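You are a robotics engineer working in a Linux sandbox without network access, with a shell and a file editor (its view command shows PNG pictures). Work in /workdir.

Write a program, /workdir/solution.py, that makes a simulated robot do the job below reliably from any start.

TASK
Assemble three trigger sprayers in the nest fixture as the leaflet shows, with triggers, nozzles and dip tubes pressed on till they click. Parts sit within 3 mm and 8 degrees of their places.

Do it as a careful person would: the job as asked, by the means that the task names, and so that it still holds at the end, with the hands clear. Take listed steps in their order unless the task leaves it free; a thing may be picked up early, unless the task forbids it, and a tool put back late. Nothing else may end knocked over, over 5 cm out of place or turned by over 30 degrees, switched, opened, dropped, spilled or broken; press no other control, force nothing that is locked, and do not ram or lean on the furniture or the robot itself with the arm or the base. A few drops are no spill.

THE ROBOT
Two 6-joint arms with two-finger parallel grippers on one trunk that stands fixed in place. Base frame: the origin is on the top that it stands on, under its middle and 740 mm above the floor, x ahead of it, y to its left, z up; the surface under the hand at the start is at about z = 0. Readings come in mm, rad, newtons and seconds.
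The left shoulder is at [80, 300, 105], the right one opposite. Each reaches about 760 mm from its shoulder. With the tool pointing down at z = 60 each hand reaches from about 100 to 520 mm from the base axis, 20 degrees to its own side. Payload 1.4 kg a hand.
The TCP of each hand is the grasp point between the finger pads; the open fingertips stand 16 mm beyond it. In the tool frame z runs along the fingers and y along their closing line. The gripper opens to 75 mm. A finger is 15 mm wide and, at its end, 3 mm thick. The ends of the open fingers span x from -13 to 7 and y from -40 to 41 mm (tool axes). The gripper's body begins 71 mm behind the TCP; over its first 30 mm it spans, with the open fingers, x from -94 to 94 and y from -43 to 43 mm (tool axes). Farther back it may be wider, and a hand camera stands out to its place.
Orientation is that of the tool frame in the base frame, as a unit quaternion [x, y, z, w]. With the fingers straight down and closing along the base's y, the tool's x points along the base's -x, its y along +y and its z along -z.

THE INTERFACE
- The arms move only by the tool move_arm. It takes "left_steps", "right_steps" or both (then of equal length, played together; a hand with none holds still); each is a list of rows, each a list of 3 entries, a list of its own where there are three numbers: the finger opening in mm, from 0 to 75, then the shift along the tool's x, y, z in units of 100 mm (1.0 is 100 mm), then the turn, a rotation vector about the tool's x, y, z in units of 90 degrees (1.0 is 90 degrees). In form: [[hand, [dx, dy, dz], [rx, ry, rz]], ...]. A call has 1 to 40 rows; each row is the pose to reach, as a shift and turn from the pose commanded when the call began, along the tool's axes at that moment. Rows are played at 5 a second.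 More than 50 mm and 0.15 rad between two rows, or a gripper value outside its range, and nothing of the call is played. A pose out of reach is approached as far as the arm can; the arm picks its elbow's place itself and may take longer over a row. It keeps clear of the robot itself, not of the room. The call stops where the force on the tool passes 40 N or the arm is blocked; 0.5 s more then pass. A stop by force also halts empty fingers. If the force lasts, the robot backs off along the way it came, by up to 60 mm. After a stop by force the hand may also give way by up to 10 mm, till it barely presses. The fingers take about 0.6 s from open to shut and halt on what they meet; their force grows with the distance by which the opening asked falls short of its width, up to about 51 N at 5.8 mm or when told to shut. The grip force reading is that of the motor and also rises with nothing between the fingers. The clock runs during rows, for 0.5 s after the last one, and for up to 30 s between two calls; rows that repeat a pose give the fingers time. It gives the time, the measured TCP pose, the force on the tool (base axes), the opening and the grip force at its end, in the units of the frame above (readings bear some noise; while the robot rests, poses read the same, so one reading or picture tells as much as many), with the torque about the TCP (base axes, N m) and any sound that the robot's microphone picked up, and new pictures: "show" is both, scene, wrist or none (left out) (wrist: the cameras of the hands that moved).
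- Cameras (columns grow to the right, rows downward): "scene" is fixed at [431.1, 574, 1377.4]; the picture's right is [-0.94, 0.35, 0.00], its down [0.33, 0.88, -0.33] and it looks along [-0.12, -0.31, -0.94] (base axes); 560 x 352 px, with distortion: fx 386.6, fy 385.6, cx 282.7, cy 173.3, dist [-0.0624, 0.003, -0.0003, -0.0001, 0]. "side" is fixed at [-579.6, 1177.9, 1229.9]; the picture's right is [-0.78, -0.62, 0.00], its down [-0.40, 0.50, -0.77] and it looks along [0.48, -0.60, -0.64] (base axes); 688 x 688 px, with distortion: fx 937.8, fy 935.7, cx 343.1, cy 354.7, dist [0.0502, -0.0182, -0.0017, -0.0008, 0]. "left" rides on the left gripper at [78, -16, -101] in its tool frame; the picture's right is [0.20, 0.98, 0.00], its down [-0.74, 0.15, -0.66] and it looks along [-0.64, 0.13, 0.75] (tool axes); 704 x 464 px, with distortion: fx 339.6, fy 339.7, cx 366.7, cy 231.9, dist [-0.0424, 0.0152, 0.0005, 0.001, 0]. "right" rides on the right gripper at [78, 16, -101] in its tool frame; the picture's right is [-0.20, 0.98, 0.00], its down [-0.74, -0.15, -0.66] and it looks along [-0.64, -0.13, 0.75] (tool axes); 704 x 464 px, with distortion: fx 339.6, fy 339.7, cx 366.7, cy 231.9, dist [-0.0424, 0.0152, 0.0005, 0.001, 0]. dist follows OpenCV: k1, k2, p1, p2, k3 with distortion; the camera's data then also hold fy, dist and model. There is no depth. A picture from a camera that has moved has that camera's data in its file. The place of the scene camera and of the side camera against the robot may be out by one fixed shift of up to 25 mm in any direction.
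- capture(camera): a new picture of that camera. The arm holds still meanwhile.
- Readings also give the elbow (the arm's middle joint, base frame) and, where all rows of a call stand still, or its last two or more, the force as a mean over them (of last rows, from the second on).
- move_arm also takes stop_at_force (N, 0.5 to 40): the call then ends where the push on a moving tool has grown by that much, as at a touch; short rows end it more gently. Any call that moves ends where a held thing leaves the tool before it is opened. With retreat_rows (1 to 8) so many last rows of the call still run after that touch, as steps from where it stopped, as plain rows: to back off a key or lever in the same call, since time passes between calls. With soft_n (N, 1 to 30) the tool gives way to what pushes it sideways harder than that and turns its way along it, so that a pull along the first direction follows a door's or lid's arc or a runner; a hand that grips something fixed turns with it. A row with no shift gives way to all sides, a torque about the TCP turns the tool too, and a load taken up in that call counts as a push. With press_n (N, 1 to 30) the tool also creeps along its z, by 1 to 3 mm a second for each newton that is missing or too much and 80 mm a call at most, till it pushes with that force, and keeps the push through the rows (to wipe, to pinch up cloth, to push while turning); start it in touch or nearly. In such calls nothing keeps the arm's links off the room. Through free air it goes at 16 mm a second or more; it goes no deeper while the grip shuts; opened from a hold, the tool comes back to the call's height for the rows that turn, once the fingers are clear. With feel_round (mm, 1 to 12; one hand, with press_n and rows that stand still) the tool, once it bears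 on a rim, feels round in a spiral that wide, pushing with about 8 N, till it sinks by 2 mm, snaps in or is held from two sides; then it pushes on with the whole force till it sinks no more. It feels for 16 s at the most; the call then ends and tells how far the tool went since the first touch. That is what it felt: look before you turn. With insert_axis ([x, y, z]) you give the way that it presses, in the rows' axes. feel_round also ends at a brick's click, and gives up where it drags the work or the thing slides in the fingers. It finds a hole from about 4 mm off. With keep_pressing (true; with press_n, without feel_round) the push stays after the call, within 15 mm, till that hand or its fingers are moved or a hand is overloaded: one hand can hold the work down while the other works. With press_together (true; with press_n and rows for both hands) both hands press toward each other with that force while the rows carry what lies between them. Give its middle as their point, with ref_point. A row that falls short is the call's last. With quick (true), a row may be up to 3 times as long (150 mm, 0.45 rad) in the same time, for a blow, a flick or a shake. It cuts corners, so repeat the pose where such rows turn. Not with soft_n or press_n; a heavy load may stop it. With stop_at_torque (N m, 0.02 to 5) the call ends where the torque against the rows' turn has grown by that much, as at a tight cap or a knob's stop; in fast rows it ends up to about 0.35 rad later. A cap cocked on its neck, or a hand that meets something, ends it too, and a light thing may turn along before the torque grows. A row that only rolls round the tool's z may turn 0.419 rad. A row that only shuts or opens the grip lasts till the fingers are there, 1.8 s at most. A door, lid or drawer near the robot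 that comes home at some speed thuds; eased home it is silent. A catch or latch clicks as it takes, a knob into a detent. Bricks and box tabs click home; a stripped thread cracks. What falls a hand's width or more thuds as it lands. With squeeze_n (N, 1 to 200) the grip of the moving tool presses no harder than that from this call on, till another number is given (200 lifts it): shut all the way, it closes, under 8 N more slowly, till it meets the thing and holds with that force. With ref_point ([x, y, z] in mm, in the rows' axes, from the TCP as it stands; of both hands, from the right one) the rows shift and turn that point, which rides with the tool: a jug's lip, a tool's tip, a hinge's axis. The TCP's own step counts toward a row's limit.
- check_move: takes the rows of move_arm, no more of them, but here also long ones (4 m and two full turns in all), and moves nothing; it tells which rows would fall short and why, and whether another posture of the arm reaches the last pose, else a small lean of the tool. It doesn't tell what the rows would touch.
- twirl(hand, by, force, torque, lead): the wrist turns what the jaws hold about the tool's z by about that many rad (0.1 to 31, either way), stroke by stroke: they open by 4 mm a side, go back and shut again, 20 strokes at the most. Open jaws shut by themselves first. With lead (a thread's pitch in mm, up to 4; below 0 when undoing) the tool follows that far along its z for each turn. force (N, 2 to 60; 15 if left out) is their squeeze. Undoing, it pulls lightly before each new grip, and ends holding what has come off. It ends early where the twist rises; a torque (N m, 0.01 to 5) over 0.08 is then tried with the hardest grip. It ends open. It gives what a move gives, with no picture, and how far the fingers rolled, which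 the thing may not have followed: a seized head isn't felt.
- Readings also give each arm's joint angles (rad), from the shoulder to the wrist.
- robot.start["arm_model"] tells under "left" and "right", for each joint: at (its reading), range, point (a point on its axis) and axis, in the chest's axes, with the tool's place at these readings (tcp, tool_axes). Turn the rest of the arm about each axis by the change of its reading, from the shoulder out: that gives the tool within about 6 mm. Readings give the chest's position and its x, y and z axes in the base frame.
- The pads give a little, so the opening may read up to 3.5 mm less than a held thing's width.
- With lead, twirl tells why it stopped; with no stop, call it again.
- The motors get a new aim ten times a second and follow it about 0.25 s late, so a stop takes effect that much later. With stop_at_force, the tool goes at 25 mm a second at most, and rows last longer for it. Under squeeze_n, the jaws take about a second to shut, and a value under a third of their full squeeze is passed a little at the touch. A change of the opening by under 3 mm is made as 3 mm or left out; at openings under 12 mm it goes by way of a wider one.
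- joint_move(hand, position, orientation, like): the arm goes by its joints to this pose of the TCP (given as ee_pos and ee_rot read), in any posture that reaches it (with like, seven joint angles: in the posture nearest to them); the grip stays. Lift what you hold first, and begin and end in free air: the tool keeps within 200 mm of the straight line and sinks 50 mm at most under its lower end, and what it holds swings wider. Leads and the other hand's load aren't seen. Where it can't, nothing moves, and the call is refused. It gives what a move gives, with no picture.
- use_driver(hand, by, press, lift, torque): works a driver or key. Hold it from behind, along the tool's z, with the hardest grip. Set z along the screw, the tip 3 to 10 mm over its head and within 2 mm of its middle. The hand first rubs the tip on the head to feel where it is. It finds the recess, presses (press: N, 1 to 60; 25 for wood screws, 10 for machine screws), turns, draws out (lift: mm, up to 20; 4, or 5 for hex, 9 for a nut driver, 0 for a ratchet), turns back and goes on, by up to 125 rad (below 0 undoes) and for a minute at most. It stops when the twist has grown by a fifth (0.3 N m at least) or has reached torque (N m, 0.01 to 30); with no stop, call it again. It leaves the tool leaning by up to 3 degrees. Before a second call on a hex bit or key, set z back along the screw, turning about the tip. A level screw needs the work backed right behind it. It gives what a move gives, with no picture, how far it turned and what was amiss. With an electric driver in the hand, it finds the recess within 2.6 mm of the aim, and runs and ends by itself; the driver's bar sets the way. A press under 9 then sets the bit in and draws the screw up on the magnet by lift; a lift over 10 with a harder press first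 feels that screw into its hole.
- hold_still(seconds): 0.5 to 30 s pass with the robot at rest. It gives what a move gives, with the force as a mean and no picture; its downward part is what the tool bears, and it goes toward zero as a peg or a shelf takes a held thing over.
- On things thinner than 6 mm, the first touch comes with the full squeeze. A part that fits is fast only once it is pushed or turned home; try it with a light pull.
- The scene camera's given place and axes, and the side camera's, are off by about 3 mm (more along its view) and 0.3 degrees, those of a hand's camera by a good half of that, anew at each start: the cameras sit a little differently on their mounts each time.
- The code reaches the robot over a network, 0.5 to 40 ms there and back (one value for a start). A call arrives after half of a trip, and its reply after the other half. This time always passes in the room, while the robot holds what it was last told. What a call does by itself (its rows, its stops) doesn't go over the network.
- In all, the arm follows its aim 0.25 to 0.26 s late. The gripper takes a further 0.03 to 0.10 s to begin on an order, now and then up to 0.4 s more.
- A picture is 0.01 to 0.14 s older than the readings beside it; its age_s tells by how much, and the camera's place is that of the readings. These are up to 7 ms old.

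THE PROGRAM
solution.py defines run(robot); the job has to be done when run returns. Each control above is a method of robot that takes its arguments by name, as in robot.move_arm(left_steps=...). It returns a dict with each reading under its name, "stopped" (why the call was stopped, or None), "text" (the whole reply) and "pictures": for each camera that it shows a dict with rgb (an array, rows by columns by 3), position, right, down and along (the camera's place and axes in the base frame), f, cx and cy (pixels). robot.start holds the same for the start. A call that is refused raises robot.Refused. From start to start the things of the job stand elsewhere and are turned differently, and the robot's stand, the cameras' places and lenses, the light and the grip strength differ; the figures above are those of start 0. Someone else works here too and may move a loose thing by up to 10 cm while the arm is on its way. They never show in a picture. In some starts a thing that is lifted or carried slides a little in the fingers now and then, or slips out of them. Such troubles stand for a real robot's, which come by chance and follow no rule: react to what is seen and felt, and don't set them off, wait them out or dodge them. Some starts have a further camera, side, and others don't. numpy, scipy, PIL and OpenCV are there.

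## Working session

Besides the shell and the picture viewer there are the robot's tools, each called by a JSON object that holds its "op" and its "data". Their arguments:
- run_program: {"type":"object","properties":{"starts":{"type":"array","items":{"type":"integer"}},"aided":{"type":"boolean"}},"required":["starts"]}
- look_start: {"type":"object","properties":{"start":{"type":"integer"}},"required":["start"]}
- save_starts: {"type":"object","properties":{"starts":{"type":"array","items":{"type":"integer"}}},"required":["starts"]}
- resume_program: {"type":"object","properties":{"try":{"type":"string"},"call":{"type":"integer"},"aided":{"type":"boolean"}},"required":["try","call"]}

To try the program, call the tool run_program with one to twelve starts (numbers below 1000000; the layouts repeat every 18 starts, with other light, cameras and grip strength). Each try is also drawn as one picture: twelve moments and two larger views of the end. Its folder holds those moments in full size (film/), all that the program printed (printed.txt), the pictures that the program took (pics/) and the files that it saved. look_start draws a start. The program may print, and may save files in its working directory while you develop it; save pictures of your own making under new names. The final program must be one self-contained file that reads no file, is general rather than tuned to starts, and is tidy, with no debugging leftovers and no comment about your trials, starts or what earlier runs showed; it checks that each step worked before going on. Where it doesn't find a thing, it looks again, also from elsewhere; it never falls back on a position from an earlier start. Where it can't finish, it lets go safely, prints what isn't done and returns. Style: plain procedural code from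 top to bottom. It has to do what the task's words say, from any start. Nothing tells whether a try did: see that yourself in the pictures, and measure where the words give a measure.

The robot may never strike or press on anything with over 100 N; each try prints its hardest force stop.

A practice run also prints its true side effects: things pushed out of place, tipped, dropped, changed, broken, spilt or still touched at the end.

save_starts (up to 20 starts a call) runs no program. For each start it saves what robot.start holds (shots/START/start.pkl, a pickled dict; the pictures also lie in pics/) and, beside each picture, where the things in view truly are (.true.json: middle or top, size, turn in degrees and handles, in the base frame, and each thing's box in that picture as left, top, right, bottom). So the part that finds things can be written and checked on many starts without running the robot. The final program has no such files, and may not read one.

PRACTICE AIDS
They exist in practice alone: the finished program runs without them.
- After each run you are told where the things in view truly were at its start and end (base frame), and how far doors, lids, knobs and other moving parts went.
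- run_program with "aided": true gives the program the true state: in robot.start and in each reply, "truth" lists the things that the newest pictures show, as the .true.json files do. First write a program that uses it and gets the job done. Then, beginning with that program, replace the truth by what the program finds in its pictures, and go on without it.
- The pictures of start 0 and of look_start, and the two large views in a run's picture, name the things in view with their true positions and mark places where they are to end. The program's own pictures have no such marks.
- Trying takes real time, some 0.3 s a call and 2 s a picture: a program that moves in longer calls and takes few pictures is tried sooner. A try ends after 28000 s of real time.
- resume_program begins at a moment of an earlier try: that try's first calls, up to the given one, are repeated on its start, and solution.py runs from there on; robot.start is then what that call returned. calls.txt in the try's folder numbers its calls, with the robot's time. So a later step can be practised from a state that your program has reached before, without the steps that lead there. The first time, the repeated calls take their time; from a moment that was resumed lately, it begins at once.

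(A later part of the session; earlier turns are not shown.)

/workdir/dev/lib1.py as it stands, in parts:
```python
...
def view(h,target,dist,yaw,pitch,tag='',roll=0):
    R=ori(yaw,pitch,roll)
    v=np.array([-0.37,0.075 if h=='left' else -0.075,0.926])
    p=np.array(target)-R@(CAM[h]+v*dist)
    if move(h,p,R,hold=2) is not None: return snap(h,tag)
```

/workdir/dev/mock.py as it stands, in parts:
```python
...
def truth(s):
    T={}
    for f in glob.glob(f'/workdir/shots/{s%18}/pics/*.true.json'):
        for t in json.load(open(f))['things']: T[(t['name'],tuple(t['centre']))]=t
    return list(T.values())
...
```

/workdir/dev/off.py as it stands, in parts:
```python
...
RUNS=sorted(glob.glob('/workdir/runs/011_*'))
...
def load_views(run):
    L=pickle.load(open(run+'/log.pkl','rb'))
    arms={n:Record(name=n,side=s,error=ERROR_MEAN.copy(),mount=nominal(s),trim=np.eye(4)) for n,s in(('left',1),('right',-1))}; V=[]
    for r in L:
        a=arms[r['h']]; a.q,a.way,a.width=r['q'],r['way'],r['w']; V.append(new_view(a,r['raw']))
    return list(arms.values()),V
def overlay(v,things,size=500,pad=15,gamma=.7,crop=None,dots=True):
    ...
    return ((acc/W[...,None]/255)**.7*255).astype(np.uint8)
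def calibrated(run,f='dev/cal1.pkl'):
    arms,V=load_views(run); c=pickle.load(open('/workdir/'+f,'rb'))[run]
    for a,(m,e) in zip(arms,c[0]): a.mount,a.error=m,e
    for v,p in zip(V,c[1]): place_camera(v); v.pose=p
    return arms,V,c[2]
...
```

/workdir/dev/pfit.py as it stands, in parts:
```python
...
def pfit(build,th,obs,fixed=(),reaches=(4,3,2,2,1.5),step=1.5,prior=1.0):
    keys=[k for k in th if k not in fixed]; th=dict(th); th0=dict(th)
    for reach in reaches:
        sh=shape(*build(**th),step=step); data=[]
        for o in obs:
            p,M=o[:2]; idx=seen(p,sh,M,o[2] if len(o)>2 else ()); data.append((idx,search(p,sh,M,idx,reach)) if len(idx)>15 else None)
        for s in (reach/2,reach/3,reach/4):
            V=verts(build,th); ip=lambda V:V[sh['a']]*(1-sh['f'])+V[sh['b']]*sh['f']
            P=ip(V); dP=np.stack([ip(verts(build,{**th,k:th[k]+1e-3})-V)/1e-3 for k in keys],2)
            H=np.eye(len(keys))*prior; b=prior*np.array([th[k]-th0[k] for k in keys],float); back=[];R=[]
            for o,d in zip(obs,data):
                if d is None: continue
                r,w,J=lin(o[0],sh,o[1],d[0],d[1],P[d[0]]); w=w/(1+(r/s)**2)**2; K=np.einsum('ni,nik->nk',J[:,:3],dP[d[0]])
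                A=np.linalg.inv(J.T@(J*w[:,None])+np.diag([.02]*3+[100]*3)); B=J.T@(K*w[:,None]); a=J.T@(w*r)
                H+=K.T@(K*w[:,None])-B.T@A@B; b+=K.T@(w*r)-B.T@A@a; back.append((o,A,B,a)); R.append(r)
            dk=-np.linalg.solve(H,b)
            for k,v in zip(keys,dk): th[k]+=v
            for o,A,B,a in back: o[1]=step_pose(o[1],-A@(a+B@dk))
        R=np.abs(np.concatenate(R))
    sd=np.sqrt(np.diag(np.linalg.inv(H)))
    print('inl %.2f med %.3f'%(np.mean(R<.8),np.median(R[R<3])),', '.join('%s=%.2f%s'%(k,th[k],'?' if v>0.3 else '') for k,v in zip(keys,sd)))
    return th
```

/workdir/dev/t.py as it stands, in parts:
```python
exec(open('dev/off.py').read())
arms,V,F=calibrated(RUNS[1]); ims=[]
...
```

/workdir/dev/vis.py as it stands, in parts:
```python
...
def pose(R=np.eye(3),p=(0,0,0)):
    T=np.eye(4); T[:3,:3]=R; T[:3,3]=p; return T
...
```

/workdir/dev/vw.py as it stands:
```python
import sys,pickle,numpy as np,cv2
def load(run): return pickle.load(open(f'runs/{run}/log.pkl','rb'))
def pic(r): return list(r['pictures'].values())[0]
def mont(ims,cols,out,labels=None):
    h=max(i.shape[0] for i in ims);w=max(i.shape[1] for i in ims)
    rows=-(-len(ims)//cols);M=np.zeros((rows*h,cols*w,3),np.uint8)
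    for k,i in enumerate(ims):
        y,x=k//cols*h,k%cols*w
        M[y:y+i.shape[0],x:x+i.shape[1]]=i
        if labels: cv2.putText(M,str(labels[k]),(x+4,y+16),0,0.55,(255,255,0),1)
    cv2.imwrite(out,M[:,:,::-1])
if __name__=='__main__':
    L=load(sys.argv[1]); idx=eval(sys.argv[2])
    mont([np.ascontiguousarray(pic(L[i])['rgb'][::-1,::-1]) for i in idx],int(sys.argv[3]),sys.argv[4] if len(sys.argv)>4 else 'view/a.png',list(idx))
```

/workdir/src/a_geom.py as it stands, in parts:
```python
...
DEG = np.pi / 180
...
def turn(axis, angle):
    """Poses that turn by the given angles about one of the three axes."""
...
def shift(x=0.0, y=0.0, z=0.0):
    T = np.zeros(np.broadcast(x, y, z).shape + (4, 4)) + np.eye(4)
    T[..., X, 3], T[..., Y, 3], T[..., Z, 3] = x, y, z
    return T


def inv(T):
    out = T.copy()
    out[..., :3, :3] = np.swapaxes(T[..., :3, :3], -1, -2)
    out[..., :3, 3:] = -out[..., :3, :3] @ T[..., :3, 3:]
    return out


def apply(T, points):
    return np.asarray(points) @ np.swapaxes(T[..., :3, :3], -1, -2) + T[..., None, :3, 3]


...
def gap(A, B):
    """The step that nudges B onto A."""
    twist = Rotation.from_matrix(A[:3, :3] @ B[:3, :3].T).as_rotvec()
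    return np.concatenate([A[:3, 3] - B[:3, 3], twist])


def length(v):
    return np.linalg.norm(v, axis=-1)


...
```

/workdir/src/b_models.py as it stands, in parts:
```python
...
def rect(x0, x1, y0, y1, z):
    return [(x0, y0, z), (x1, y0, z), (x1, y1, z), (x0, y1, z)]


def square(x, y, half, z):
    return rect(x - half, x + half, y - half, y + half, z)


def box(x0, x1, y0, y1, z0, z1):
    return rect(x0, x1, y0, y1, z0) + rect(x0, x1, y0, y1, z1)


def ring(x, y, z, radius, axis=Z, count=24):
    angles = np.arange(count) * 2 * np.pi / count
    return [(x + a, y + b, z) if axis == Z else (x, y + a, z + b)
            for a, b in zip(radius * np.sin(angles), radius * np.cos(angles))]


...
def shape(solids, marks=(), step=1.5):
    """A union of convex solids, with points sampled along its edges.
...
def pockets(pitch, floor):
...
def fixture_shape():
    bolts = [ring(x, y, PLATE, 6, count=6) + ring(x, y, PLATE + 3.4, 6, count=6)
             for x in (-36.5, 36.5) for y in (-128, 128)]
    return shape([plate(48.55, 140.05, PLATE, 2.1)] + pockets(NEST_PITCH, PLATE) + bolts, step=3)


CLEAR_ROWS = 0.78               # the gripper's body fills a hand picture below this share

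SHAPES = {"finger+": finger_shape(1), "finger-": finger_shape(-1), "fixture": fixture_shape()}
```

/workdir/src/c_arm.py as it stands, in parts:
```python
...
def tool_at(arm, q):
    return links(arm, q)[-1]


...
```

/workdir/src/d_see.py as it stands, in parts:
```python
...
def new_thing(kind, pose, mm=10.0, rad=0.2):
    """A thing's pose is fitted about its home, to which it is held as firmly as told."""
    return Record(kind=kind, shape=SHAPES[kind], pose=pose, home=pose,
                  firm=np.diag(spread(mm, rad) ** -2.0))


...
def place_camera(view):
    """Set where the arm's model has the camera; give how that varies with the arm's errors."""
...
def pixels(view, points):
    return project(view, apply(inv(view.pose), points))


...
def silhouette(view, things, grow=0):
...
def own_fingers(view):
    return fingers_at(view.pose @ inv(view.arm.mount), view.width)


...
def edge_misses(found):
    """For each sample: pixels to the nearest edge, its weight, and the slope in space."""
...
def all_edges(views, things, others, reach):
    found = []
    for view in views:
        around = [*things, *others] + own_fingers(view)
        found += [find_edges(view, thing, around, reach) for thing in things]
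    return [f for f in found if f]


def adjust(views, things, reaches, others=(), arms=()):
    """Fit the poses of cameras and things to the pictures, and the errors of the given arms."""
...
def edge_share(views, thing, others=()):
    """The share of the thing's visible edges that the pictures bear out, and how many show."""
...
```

View /workdir/view/a.png

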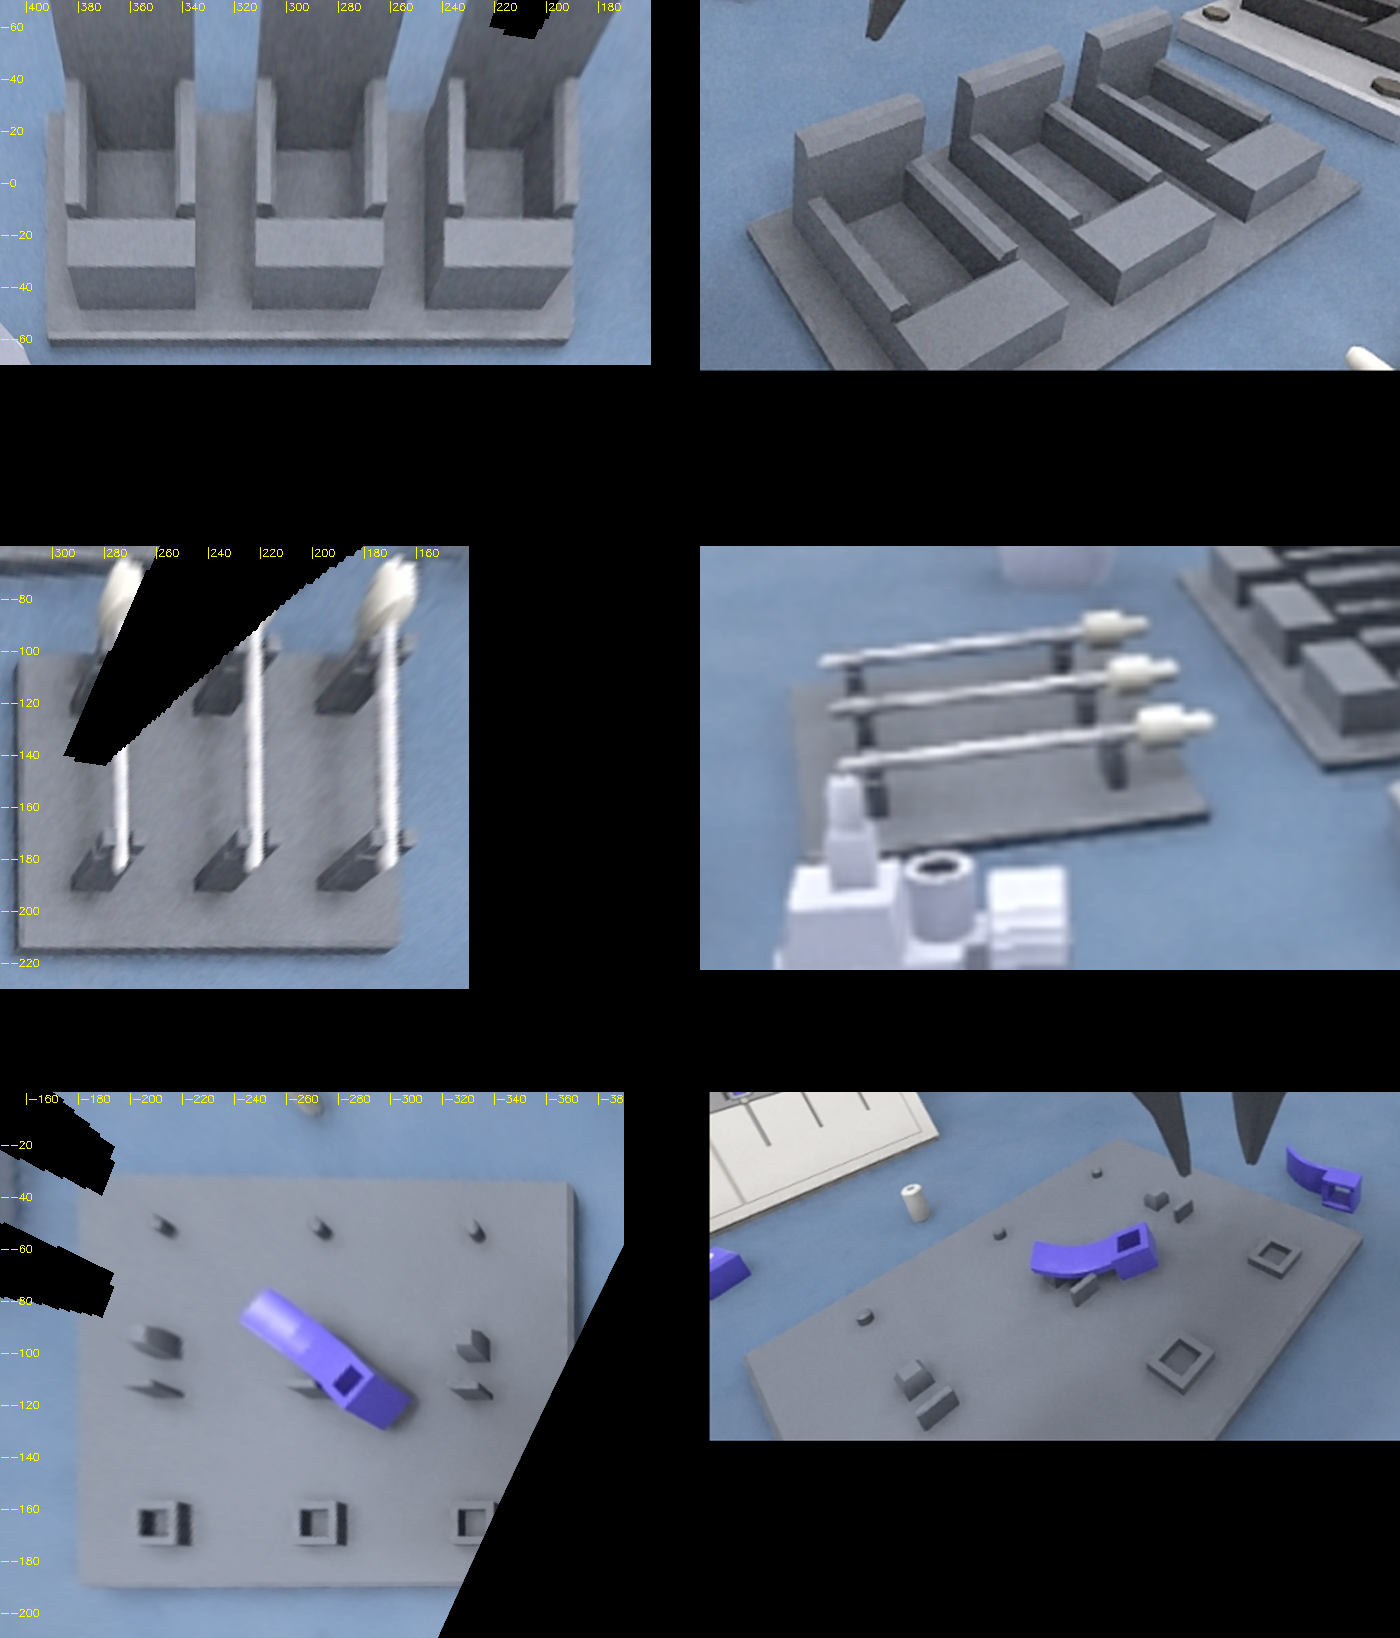

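```bash
cd /workdir && cat >> dev/off.py <<'E'
from scipy.spatial import cKDTree
def param_step(kind,build,th,scenes,reach,fixed=(),prior=.3):
    """scenes: list of (views, things of this kind, others)"""
    keys=[k for k in th if k not in fixed]; S=SHAPES[kind]
    def d(k):
        P=build(**{**th,k:th[k]+1e-4}).points; D=(P[cKDTree(P).query(S.points)[1]]-S.points)/1e-4; D[length(D)>300]=0; return D
    dP=np.stack([d(k) for k in keys],2); n=len(keys); HH=np.eye(n)*prior; bb=np.zeros(n)
    for V,T,O in scenes:
        nodes=V+T; sl={id(x):n+6*i+np.arange(6) for i,x in enumerate(nodes)}; H=np.zeros((n+6*len(nodes),)*2); b=np.zeros(len(H))
        for x in nodes: c=sl[id(x)]; H[np.ix_(c,c)]+=x.firm; b[c]+=x.firm@gap(x.pose,x.home)
        for f in all_edges(V,T,O,reach):
            m,w,g,P=edge_misses(f); w=w/(1+(m/(reach/2.5))**2)**2
            J=np.hstack([np.einsum('ni,nik->nk',g@f.thing.pose[:3,:3],dP[f.index]),g,np.cross(P-f.thing.pose[:3,3],g),-g,-np.cross(P-f.view.pose[:3,3],g)]); c=np.r_[np.arange(n),sl[id(f.thing)],sl[id(f.view)]]
            H[np.ix_(c,c)]+=J.T@(J*w[:,None]); b[c]+=J.T@(m*w)
        K=np.linalg.solve(H[n:,n:],H[n:,:n]); HH+=H[:n,:n]-H[:n,n:]@K; bb+=b[:n]-K.T@b[n:]
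    for k,v in zip(keys,-np.linalg.solve(HH,bb)): th[k]=round(float(th[k]+v),3)
    SHAPES[kind]=build(**th)
    for V,T,O in scenes:
        for t in T: t.shape=SHAPES[kind]
E
cat > dev/mstat.py <<'E'
exec(open('dev/off.py').read())
def btray(x,y,top,pitch,dx): return shape([box(-x,x,-y,y,0,top)]+[np.array(s)+[dx,0,0] for s in pockets(pitch,top)],step=3)
def rack(x,y,top,a,b,t,w,h): return shape([box(-x,x,-y,y,0,top)]+[box(u-t,u+t,v-w,v+w,top,h) for u in(a,b) for v in(-48,0,48)],step=3)
def ptray(x,y,top,p,a,ar,ah,b,bw,bh,c,ct,cw,ch,d,dw,dh):
    S=[box(-x,x,-y,y,0,top)]
    for v in(-p,0,p): S+=[ring(a,v,top,ar)+ring(a,v,ah,ar),square(b,v,bw,top)+square(b,v,bw,bh),box(c-ct,c+ct,v-cw,v+cw,top,ch),square(d,v,dw,top)+square(d,v,dw,dh)]
    return shape(S,step=3)
def leaflet(x0,x1,y,t,f): return shape([rect(x0,x0+t,-y,y,f)+rect(x1,x1+t,-y,y,265),box(x0,96,-y,y,0,f)],step=5)
def foot(r,h): return shape([ring(0,0,0,r,count=48)+ring(0,0,h,r,count=48)],step=3)
def basep(x,y,h): return shape([box(-x,x,-y,y,0,h)],step=3)
B=dict(btray=btray,rack=rack,ptray=ptray,leaflet=leaflet,foot=foot,basep=basep)
TH=dict(btray=dict(x=44,y=101,top=4,pitch=66,dx=0),rack=dict(x=56,y=74,top=4,a=37,b=-31,t=3,w=8,h=21),
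 ptray=dict(x=78,y=94,top=8,p=60,a=57,ar=3.2,ah=13,b=13,bw=4.5,bh=15,c=-4,ct=1,cw=6,ch=16,d=-55,dw=8,dh=12.5),leaflet=dict(x0=-96,x1=45,y=210,t=2,f=2),foot=dict(r=50,h=33),basep=dict(x=36,y=100,h=1.5))
if os.path.exists('dev/th_stat.pkl'): TH=pickle.load(open('dev/th_stat.pkl','rb'))
for k in B: SHAPES[k]=B[k](**TH[k])
def flat(k,T): t=new_thing(k,T); t.firm=np.diag(np.array([20,20,.01,1e-4,1e-4,.05])**-2.); return t
SC=[]
for run in [RUNS[i] for i in(1,3,5,6,7)]:
    arms,V,F=calibrated(run); lf=[t for t in truth(int(run[-3:])) if t['name']=='leaflet'][0]
    T=[flat('fixture',F),flat('btray',F@shift(-13,291)),flat('rack',F@shift(-156,239)),flat('ptray',F@shift(-111,-275)),flat('leaflet',shift(*lf['centre'][:2])@turn(Z,(lf['yaw']+90)*DEG)),flat('foot',shift(-5,0)),flat('basep',shift(60,300)),flat('basep',shift(60,-300))]
    for v in V: v.pose=v.home
    adjust(V,T,(12,9,7),arms=arms); SC.append((arms,V,T))
for reach in(6,5,4,3,3,2,2,2):
    for arms,V,T in SC: adjust(V,T,(reach,),arms=arms)
    for k in B: param_step(k,B[k],TH[k],[(V,[t for t in T if t.kind==k],T) for a,V,T in SC],reach,['x0','t','f'] if k=='leaflet' else ['h'] if k=='basep' else [])
for k in B: print(k,{a:round(b,1) for a,b in TH[k].items()})
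pickle.dump(TH,open('dev/th_stat.pkl','wb'))
for arms,V,T in SC:
    print(T[0].pose[:2,3],*[(gap(inv(T[0].pose)@t.pose,np.eye(4))*[1,1,1,1,1,1/DEG])[[0,1,5]] for t in T[1:4]],*[t.pose[:2,3] for t in T[5:]],np.array([edge_share(V,t,T)[0] for t in T]))
arms,V,T=SC[0]
mont([overlay(V[i],T,704) for i in(8,11,25,27)],2,'view/a.png')
E
rm -f view/*.png; time python3 dev/mstat.py
```

```text
btray {'x': 44.2, 'y': 102.3, 'top': 3.6, 'pitch': 66.2, 'dx': 1.6}
rack {'x': 57.4, 'y': 74.2, 'top': 4.0, 'a': 34.9, 'b': -34.0, 't': 2.7, 'w': 7.7, 'h': 20.5}
ptray {'x': 81.4, 'y': 98.9, 'top': 4.7, 'p': 62.2, 'a': 56.9, 'ar': 3.1, 'ah': 6.0, 'b': 11.7, 'bw': 4.4, 'bh': 10.6, 'c': -5.3, 'ct': 0.1, 'cw': 6.4, 'ch': 12.4, 'd': -57.5, 'dw': 7.6, 'dh': 7.7}
leaflet {'x0': -96, 'x1': 54.6, 'y': 208.7, 't': 2, 'f': 2}
foot {'r': 49.9, 'h': 35.7}
basep {'x': 35.3, 'y': 100.3, 'h': 1.5}
[378.85 143.52] [-11.18 289.18   0.09] [-151.99  234.84   -0.06] [ -99.42 -273.58    0.05] [ 2.84 -0.66] [ 63.66 298.06] [  60.31 -300.49] [0.67 0.57 0.56 0.45 0.61 0.42 0.54 0.54]
[432.1   96.91] [-11.02 288.02  -0.  ] [-151.9   233.65   -0.02] [-105.01 -273.4     0.14] [ 4.06 -0.48] [ 67.32 297.94] [  61.79 -302.44] [0.74 0.58 0.48 0.38 0.66 0.49 0.56 0.64]
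[433.49 156.62] [-11.13 289.34  -0.01] [-151.5   235.01   -0.04] [-106.04 -272.08    0.21] [-9.08  7.17] [ 63.95 301.52] [  74.04 -297.67] [0.7  0.55 0.58 0.22 0.59 0.26 0.53 0.51]
[428.    89.19] [-10.96 288.74   0.01] [-151.49  234.22   -0.12] [ -99.85 -273.51    0.37] [-0.5  -3.92] [ 65.31 295.77] [  54.66 -305.03] [0.67 0.5  0.53 0.39 0.63 0.4  0.52 0.54]
[324.66 105.09] [-11.21 288.83  -0.06] [-151.79  234.71    0.03] [-112.38 -272.8    -0.02] [ 0.2  -3.35] [ 60.91 298.58] [  67.92 -303.52] [0.57 0.44 0.45 0.3  0.64 0.33 0.26 0.57]
real	1m9.151s
user	1m8.505s
sys	0m0.719s
```

View /workdir/view/a.png

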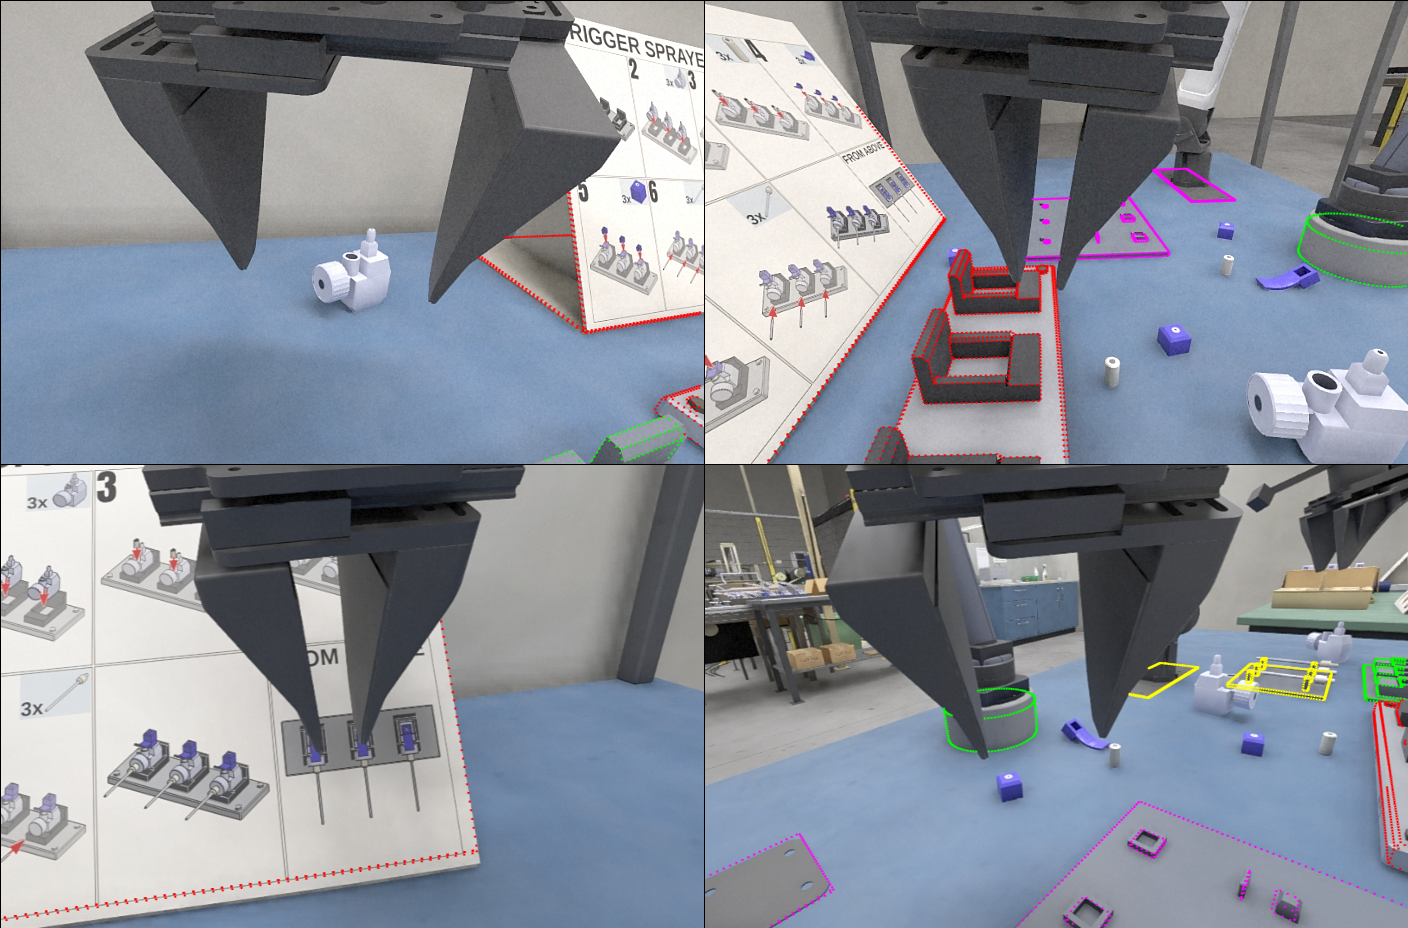

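```bash
cd /workdir && python3 - <<'E'
s=open('src/b_models.py').read()
s=s.replace('''CLEAR_ROWS =''','''def lathe(axis, x, z, *steps):
    """A round solid from pairs of (place along the axis, radius)."""
    return sum((ring(x, 0, at, r) if axis == Z else ring(at, 0, z, r, X) for at, r in steps), [])


POST, BORE, COLLAR = 3.65, -14.6, 29.5      # a body's x of post and bore, and z of its collar


def body_shape():
    solids = [rect(-14.7, 17.4, -11.6, 11.6, 0) + rect(-17.7, 21, -13.94, 13.94, 5.3)
              + rect(-18.6, 21, -13.94, 13.94, 33.8),
              rect(-6.4, 21, -13.94, 13.94, 33.8) + rect(-5.3, 17.25, -11.6, 11.6, 47),
              square(POST, 0, 5.06, 47) + square(POST, 0, 5.06, 58.3) + square(POST, 0, 3.56, 59.9),
              lathe(Z, POST, 0, (59.9, 3.67), (68.3, 3.67), (70.5, 2.56)),
              lathe(Z, BORE, 0, (33.8, 7.27), (49.1, 7.27)),
              lathe(X, 0, COLLAR, (-25.4, 6.9), (-18.6, 6.9)),
              lathe(X, 0, COLLAR, (-42, 14.8), (-41.2, 15.7), (-25.5, 15.7))]
    return shape(solids, [(ring(BORE, 0, 49.1, 5.16), (0, 0, 1), 1),
                          (ring(-42, 0, COLLAR, 3.64, X), (-1, 0, 0), 1)])


def piston_shape():
    return shape([lathe(Z, 0, 0, (0, 3.3), (1.2, 4.9), (20, 4.9))],
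                 [(ring(0, 0, 20, 1.85, count=12), (0, 0, 1), 1)], 1.0)


def trigger_shape():
    ribs = [[(x, y, z) for y in (-8.33, 8.33) for z in heights] for x, heights in zip(
        np.linspace(-8.33, -37.55, 5),
        ((8.3, 12.28), (8.66, 11.5), (10.34, 13.5), (14.5, 17.7), (21.4, 25)))]
    hub = square(0, 0, 8.33, 0) + square(0, 0, 8.33, 12.28)
    return shape([hub] + [a + b for a, b in zip(ribs, ribs[1:])],
                 [(square(0, 0, 5.22, 12.28), (0, 0, 1), 0)], 1.2)


def nozzle_shape():
    return shape([square(0, 0, 8.5, 0) + square(0, 0, 8.5, 13.14) + square(0, 0, 6.6, 15.63)],
                 [(ring(0, 0, 15.7, 2.96), (0, 0, 1), -1)], 1.0)


def tube_shape():
    return shape([lathe(X, 0, 0, (-108, 1.92), (-21.06, 1.92)),
                  lathe(X, 0, 0, (-21.06, 3.9), (-19.56, 5.92), (-8.66, 5.92)),
                  lathe(X, 0, 0, (-8.66, 3.05), (-0.9, 3.05), (0, 1.9))])


CLEAR_ROWS =''').replace('''"fixture": fixture_shape()}''','''"fixture": fixture_shape(),
          "body": body_shape(), "piston": piston_shape(), "trigger": trigger_shape(),
          "nozzle": nozzle_shape(), "tube": tube_shape()}''')
open('src/b_models.py','w').write(s)
E
cat >> dev/off.py <<'E'
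MID=dict(body=[-10.5,0,35.1],trigger=[-14.7,0,13],nozzle=[0,0,8],piston=[0,0,10],tube=[-54.3,0,0])
def true_pose(t):
    k=t['name'].split()[-1]; R=turn(Z,(t['yaw']+90)*DEG)@turn(Y,0 if k=='tube' else -t['tilt']*DEG)
    return k,shift(*t['centre'])@R@shift(*-np.array(MID[k]))
def true_things(run):
    T={}
    for t in truth(int(run.split('start')[-1]))+sum([r['truth'] or [] for r in pickle.load(open(run+'/log.pkl','rb'))],[]): T[t['name'],tuple(t['centre'])]=t
    return [t for t in T.values() if t['name']!='leaflet']
def plain_things(run):
    out=[]
    for t in true_things(run):
        k,T=true_pose(t)
        if k=='tube' or t['tilt'] in(0,27,33):
            if k!='tube': low=apply(T,SHAPES[k].corners)[:,2].min(); T=shift(z=(8 if low>5 else 0)-low)@T
            out.append(new_thing(k,T,.3,.01)); out[-1].firm[2,2]=100
    return out
E
cat > dev/t.py <<'E'
exec(open('dev/off.py').read())
from scipy.optimize import least_squares
cal=pickle.load(open('dev/cal0.pkl','rb')); out={}; c1=pickle.load(open('dev/cal1.pkl','rb'))
for run in RUNS:
    arms,V=load_views(run); P=plain_things(run)
    N=np.array([t.pose[:3,3]+[0,0,7.7] for t in P if t.kind=='nozzle'])
    for a,(m,e) in zip(arms,cal[run]):
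        a.mount,a.error=m,e; vs=[v for v in V if v.arm is a]
        for v in vs:
            s=cv2.GaussianBlur(v.rgb,(0,0),1).astype(float); n,l,st,c=cv2.connectedComponentsWithStats((s[...,2]>1.7*s[...,1]+10).astype(np.uint8)); v.blobs=np.vstack([c[1:][st[1:,4]>40],[[-999,-999]]]); v.m=~silhouette(v,own_fingers(v),12)
        def res(x):
            r=[x/.01]
            for v in vs:
                v.pose=tool_at(a,v.q+v.terms@e+x)@m; uv=pixels(v,N); d=v.blobs[None]-uv[:,None]; r.append(d[np.arange(len(N)),length(d).argmin(1)].ravel().clip(-30,30))
            return np.concatenate(r)
        x=np.zeros(6)
        for s in(8,3,1.5): x=least_squares(res,x,loss='cauchy',f_scale=s).x
        a.error[:6]+=x
    for v in V: place_camera(v); v.pose=v.home
    adjust(V,P,(7,5,4,3,3,2,2),arms=arms)
    F=new_thing('fixture',c1[run][2]); F.firm=np.diag(np.array([30,30,.01,1e-4,1e-4,.1])**-2.)
    for v in V: v.firm*=100
    adjust(V,[F],(10,6,4),P); adjust(V,[F]+P,(4,3,2,2),arms=arms)
    tu=min([t['centre'] for t in truth(int(run[-3:])) if 'tube' in t['name']],key=lambda c:c[1])
    print(run[-3:],F.pose[:2,3]-tu[:2],np.array([gap(F.pose,np.eye(4))[5]/DEG]),*[np.array([np.mean([edge_share([v for v in V if v.arm is a],t,P+[F])[0] for t in T]) for T in([F],P)]) for a in arms],arms[0].error[:6]/DEG,arms[1].error[:6]/DEG)
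    out[run]=([(a.mount,a.error) for a in arms],[v.pose for v in V],F.pose)
pickle.dump(out,open('dev/cal2.pkl','wb'))
E=np.array([e for r in out.values() for m,e in r[0]])/DEG
print(E.mean(0).reshape(-1,6)); print(E.std(0).reshape(-1,6))
E
time python3 dev/t.py
```

```text
110 [ 141.89 -186.  ] [0.05] [0.22 0.24] [0.67 0.62] [-0.84 -1.04 -0.21  2.89  0.87 -0.41] [ 0.96 -0.48 -0.61 -0.52  1.54 -1.64]
112 [ 142.03 -189.7 ] [0.05] [0.79 0.5 ] [0.48 0.53] [-0.9  -0.47 -0.54 -0.57 -2.34  1.58] [-0.81 -0.29 -0.25  0.25 -1.61  1.28]
113 [ 145.74 -184.91] [0.16] [0.37 0.44] [0.47 0.45] [-0.05  0.85 -2.01  0.97  1.01  0.59] [ 0.99 -1.42  0.95 -2.73  0.51 -3.02]
115 [ 142.54 -187.04] [-0.16] [0.7  0.37] [0.75 0.72] [ 0.38 -1.3   0.63 -1.14  0.09 -3.16] [ 0.08 -0.21 -1.58  0.12 -0.28 -2.37]
116 [ 141.95 -188.05] [-0.15] [0.39 0.33] [0.62 0.57] [-1.05  4.65 -4.91  5.    1.56 -4.48] [ 0.8  -0.84 -0.57 -0.65  2.06  1.45]
117 [ 143.21 -186.5 ] [-0.21] [0.6  0.41] [0.6  0.49] [ 0.9  -0.53 -0.56 -0.25  1.95  0.08] [ 1.86  0.26 -2.05 -1.04  2.31 -3.93]
118 [ 144.27 -190.8 ] [-1.12] [0.36 0.22] [0.32 0.48] [ 1.1   1.32 -1.79 -0.79 -0.37  4.98] [ 0.92  1.21 -1.81  1.21  1.52 -4.18]
123 [ 141.9  -187.67] [0.3] [0.22 0.19] [0.72 0.48] [-1.93  0.52 -0.41  1.85  0.69 -2.95] [ 1.4  -0.73 -1.25 -1.39  1.64 -0.41]
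124 [ 142.02 -189.58] [0.53] [0.29 0.28] [0.3 0.4] [-1.16  0.91 -1.39  2.44 -0.16  1.15] [-0.33  0.15 -1.    1.17  0.32  0.18]
[[ 0.13  0.14 -1.08  0.38  0.63 -0.85]
 [ 0.    0.05  0.16  0.32  0.08 -0.  ]
 [-0.   -0.05 -0.02 -0.11 -0.1   0.02]
 [-0.11  0.   -0.01 -0.03 -0.06 -0.  ]]
[[1.03 1.36 1.24 1.79 1.23 2.46]
 [0.   0.05 0.07 0.46 0.28 0.  ]
 [0.36 0.26 0.31 0.23 0.22 0.2 ]
 [0.03 0.06 0.04 0.03 0.05 0.04]]
real	1m33.060s
user	1m32.919s
sys	0m0.454s
```

```bash
cd /workdir && cat > dev/t.py <<'E'
exec(open('dev/off.py').read())
src=open('dev/mstat.py').read(); exec(src[src.index('def btray'):src.index('SC=[]')])
S={}; refs=[]
for run in RUNS:
    arms,V,F=calibrated(run,'dev/cal2.pkl'); P=plain_things(run); lf=[t for t in truth(int(run[-3:])) if t['name']=='leaflet'][0]
    T=[flat('fixture',F),flat('btray',F@shift(-11,289)),flat('rack',F@shift(-152,234)),flat('ptray',F@shift(-107,-273)),flat('leaflet',shift(*lf['centre'][:2])@turn(Z,(lf['yaw']+90)*DEG))]
    nest=Record(kind='nest',pose=F,shape=Record(solids=T[0].shape.solids[1:13]))
    for v in V:
        L=np.log(cv2.GaussianBlur(v.rgb,(0,0),1)+8.); br=L[...,2]-L[...,0]; bg=L[...,2]-L[...,1]
        m=(br>.25)&(bg<.75*br)&(L[...,2]>4); m[360:]=0
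        if m.sum()<2000: continue
        ref=np.median(L[m],0); refs.append(ref); N=L-ref; fm=silhouette(v,own_fingers(v),4); fm[360:]=1
        A=[t for t in P+T+[nest]]; M=[silhouette(v,[t]) for t in A]; G=[cv2.dilate(x.astype(np.uint8),None,iterations=6)>0 for x in M]; cnt=np.sum(G,0)
        tb=silhouette(v,[Record(pose=np.eye(4),shape=Record(solids=[np.array(box(130,600,-350,600,0,.1))]))])&(cnt==0)
        for t,x in list(zip(A,M))+[(Record(kind='table'),tb)]:
            x=(cv2.erode(x.astype(np.uint8),None,iterations=3)>0)&~fm&(cnt<=1+(t.kind=='nest'))
            if x.sum()<20: continue
            if any(t is p for p in P) and edge_share([v],t,P+T)[0]<.55: continue
            q=N[x]; S.setdefault(t.kind,[]).append(q[np.random.choice(len(q),100)])
refs=np.array(refs); print(np.percentile(np.exp(refs),[1,50,99],axis=0),np.percentile(refs[:,2]-refs[:,0],[1,50,99]))
im=np.zeros((700,1400,3),np.uint8)
col=dict(table=(60,130,255),body=(255,255,255),piston=(255,255,0),trigger=(200,0,255),nozzle=(200,0,255),fixture=(0,255,0),btray=(255,120,0),rack=(255,120,0),ptray=(255,0,0),leaflet=(0,255,255),nest=(130,130,130),tube=(255,150,200))
for k,q in S.items():
    q=np.vstack(q); warm=q[:,0]-q[:,2]; vio=q[:,2]-q[:,1]+.5*warm; lum=q[:,1]
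    print(k,len(q),'warm',np.percentile(warm,[2,10,50,90,98]),'b-g',np.percentile(q[:,2]-q[:,1],[2,10,50,90,98]),'lum',np.percentile(lum,[2,10,50,90,98]))
    i=np.random.choice(len(q),5000)
    im[(350-lum[i]*220).clip(0,699).astype(int),(350+warm[i]*300).clip(0,699).astype(int)]=col[k]
    im[(550-vio[i]*500).clip(0,699).astype(int),(1050+warm[i]*300).clip(700,1399).astype(int)]=col[k]
mont([im],1,'view/a.png')
E
rm view/*.png; time python3 dev/t.py
```

```text
[[ 66.    86.   110.74]
 [ 88.   113.   143.  ]
 [111.39 142.26 181.  ]] [0.38 0.48 0.57]
fixture 19100 warm [0.01 0.12 0.4  0.45 0.54] b-g [-0.28 -0.22 -0.19 -0.03  0.02] lum [-0.84 -0.44  0.14  0.35  0.47]
btray 15200 warm [0.02 0.23 0.3  0.34 0.37] b-g [-0.18 -0.16 -0.13 -0.09 -0.  ] lum [-1.23 -0.94 -0.48 -0.04  0.08]
rack 11800 warm [0.   0.23 0.31 0.35 0.43] b-g [-0.2  -0.17 -0.15 -0.1   0.  ] lum [-0.82 -0.5  -0.12  0.03  0.41]
leaflet 20000 warm [0.34 0.48 0.54 0.57 0.62] b-g [-0.34 -0.3  -0.28 -0.25 -0.11] lum [-0.74 -0.08  0.58  0.71  0.78]
nest 17700 warm [0.04 0.34 0.4  0.45 0.47] b-g [-0.24 -0.22 -0.19 -0.14 -0.02] lum [-1.67 -1.44 -1.06 -0.41  0.07]
table 27800 warm [-0.07 -0.04  0.    0.05  0.12] b-g [-0.05 -0.02 -0.    0.02  0.03] lum [-0.31 -0.15  0.    0.11  0.19]
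ptray 13900 warm [0.   0.26 0.31 0.35 0.36] b-g [-0.17 -0.16 -0.15 -0.11  0.  ] lum [-0.77 -0.28 -0.02  0.08  0.19]
trigger 5100 warm [-0.73 -0.63 -0.45 -0.27 -0.05] b-g [0.22 0.55 0.77 0.87 1.03] lum [-1.55 -1.2  -0.44 -0.13  0.04]
body 1200 warm [0.05 0.09 0.2  0.31 0.35] b-g [-0.15 -0.11 -0.05  0.01  0.04] lum [-0.9  -0.23  0.03  0.3   0.59]
piston 3100 warm [0.3  0.34 0.41 0.49 0.53] b-g [-0.28 -0.26 -0.22 -0.18 -0.14] lum [-0.5  -0.29 -0.01  0.49  0.7 ]
nozzle 7100 warm [-0.7  -0.65 -0.53 -0.31  0.17] b-g [0.06 0.6  0.81 0.88 0.91] lum [-1.44 -1.29 -0.8  -0.17  0.44]
tube 700 warm [0.11 0.49 0.56 0.57 0.57] b-g [-0.32 -0.31 -0.31 -0.27 -0.06] lum [-0.09  0.38  0.65  0.73  0.78]
real	0m18.552s
user	0m18.429s
sys	0m0.407s
```

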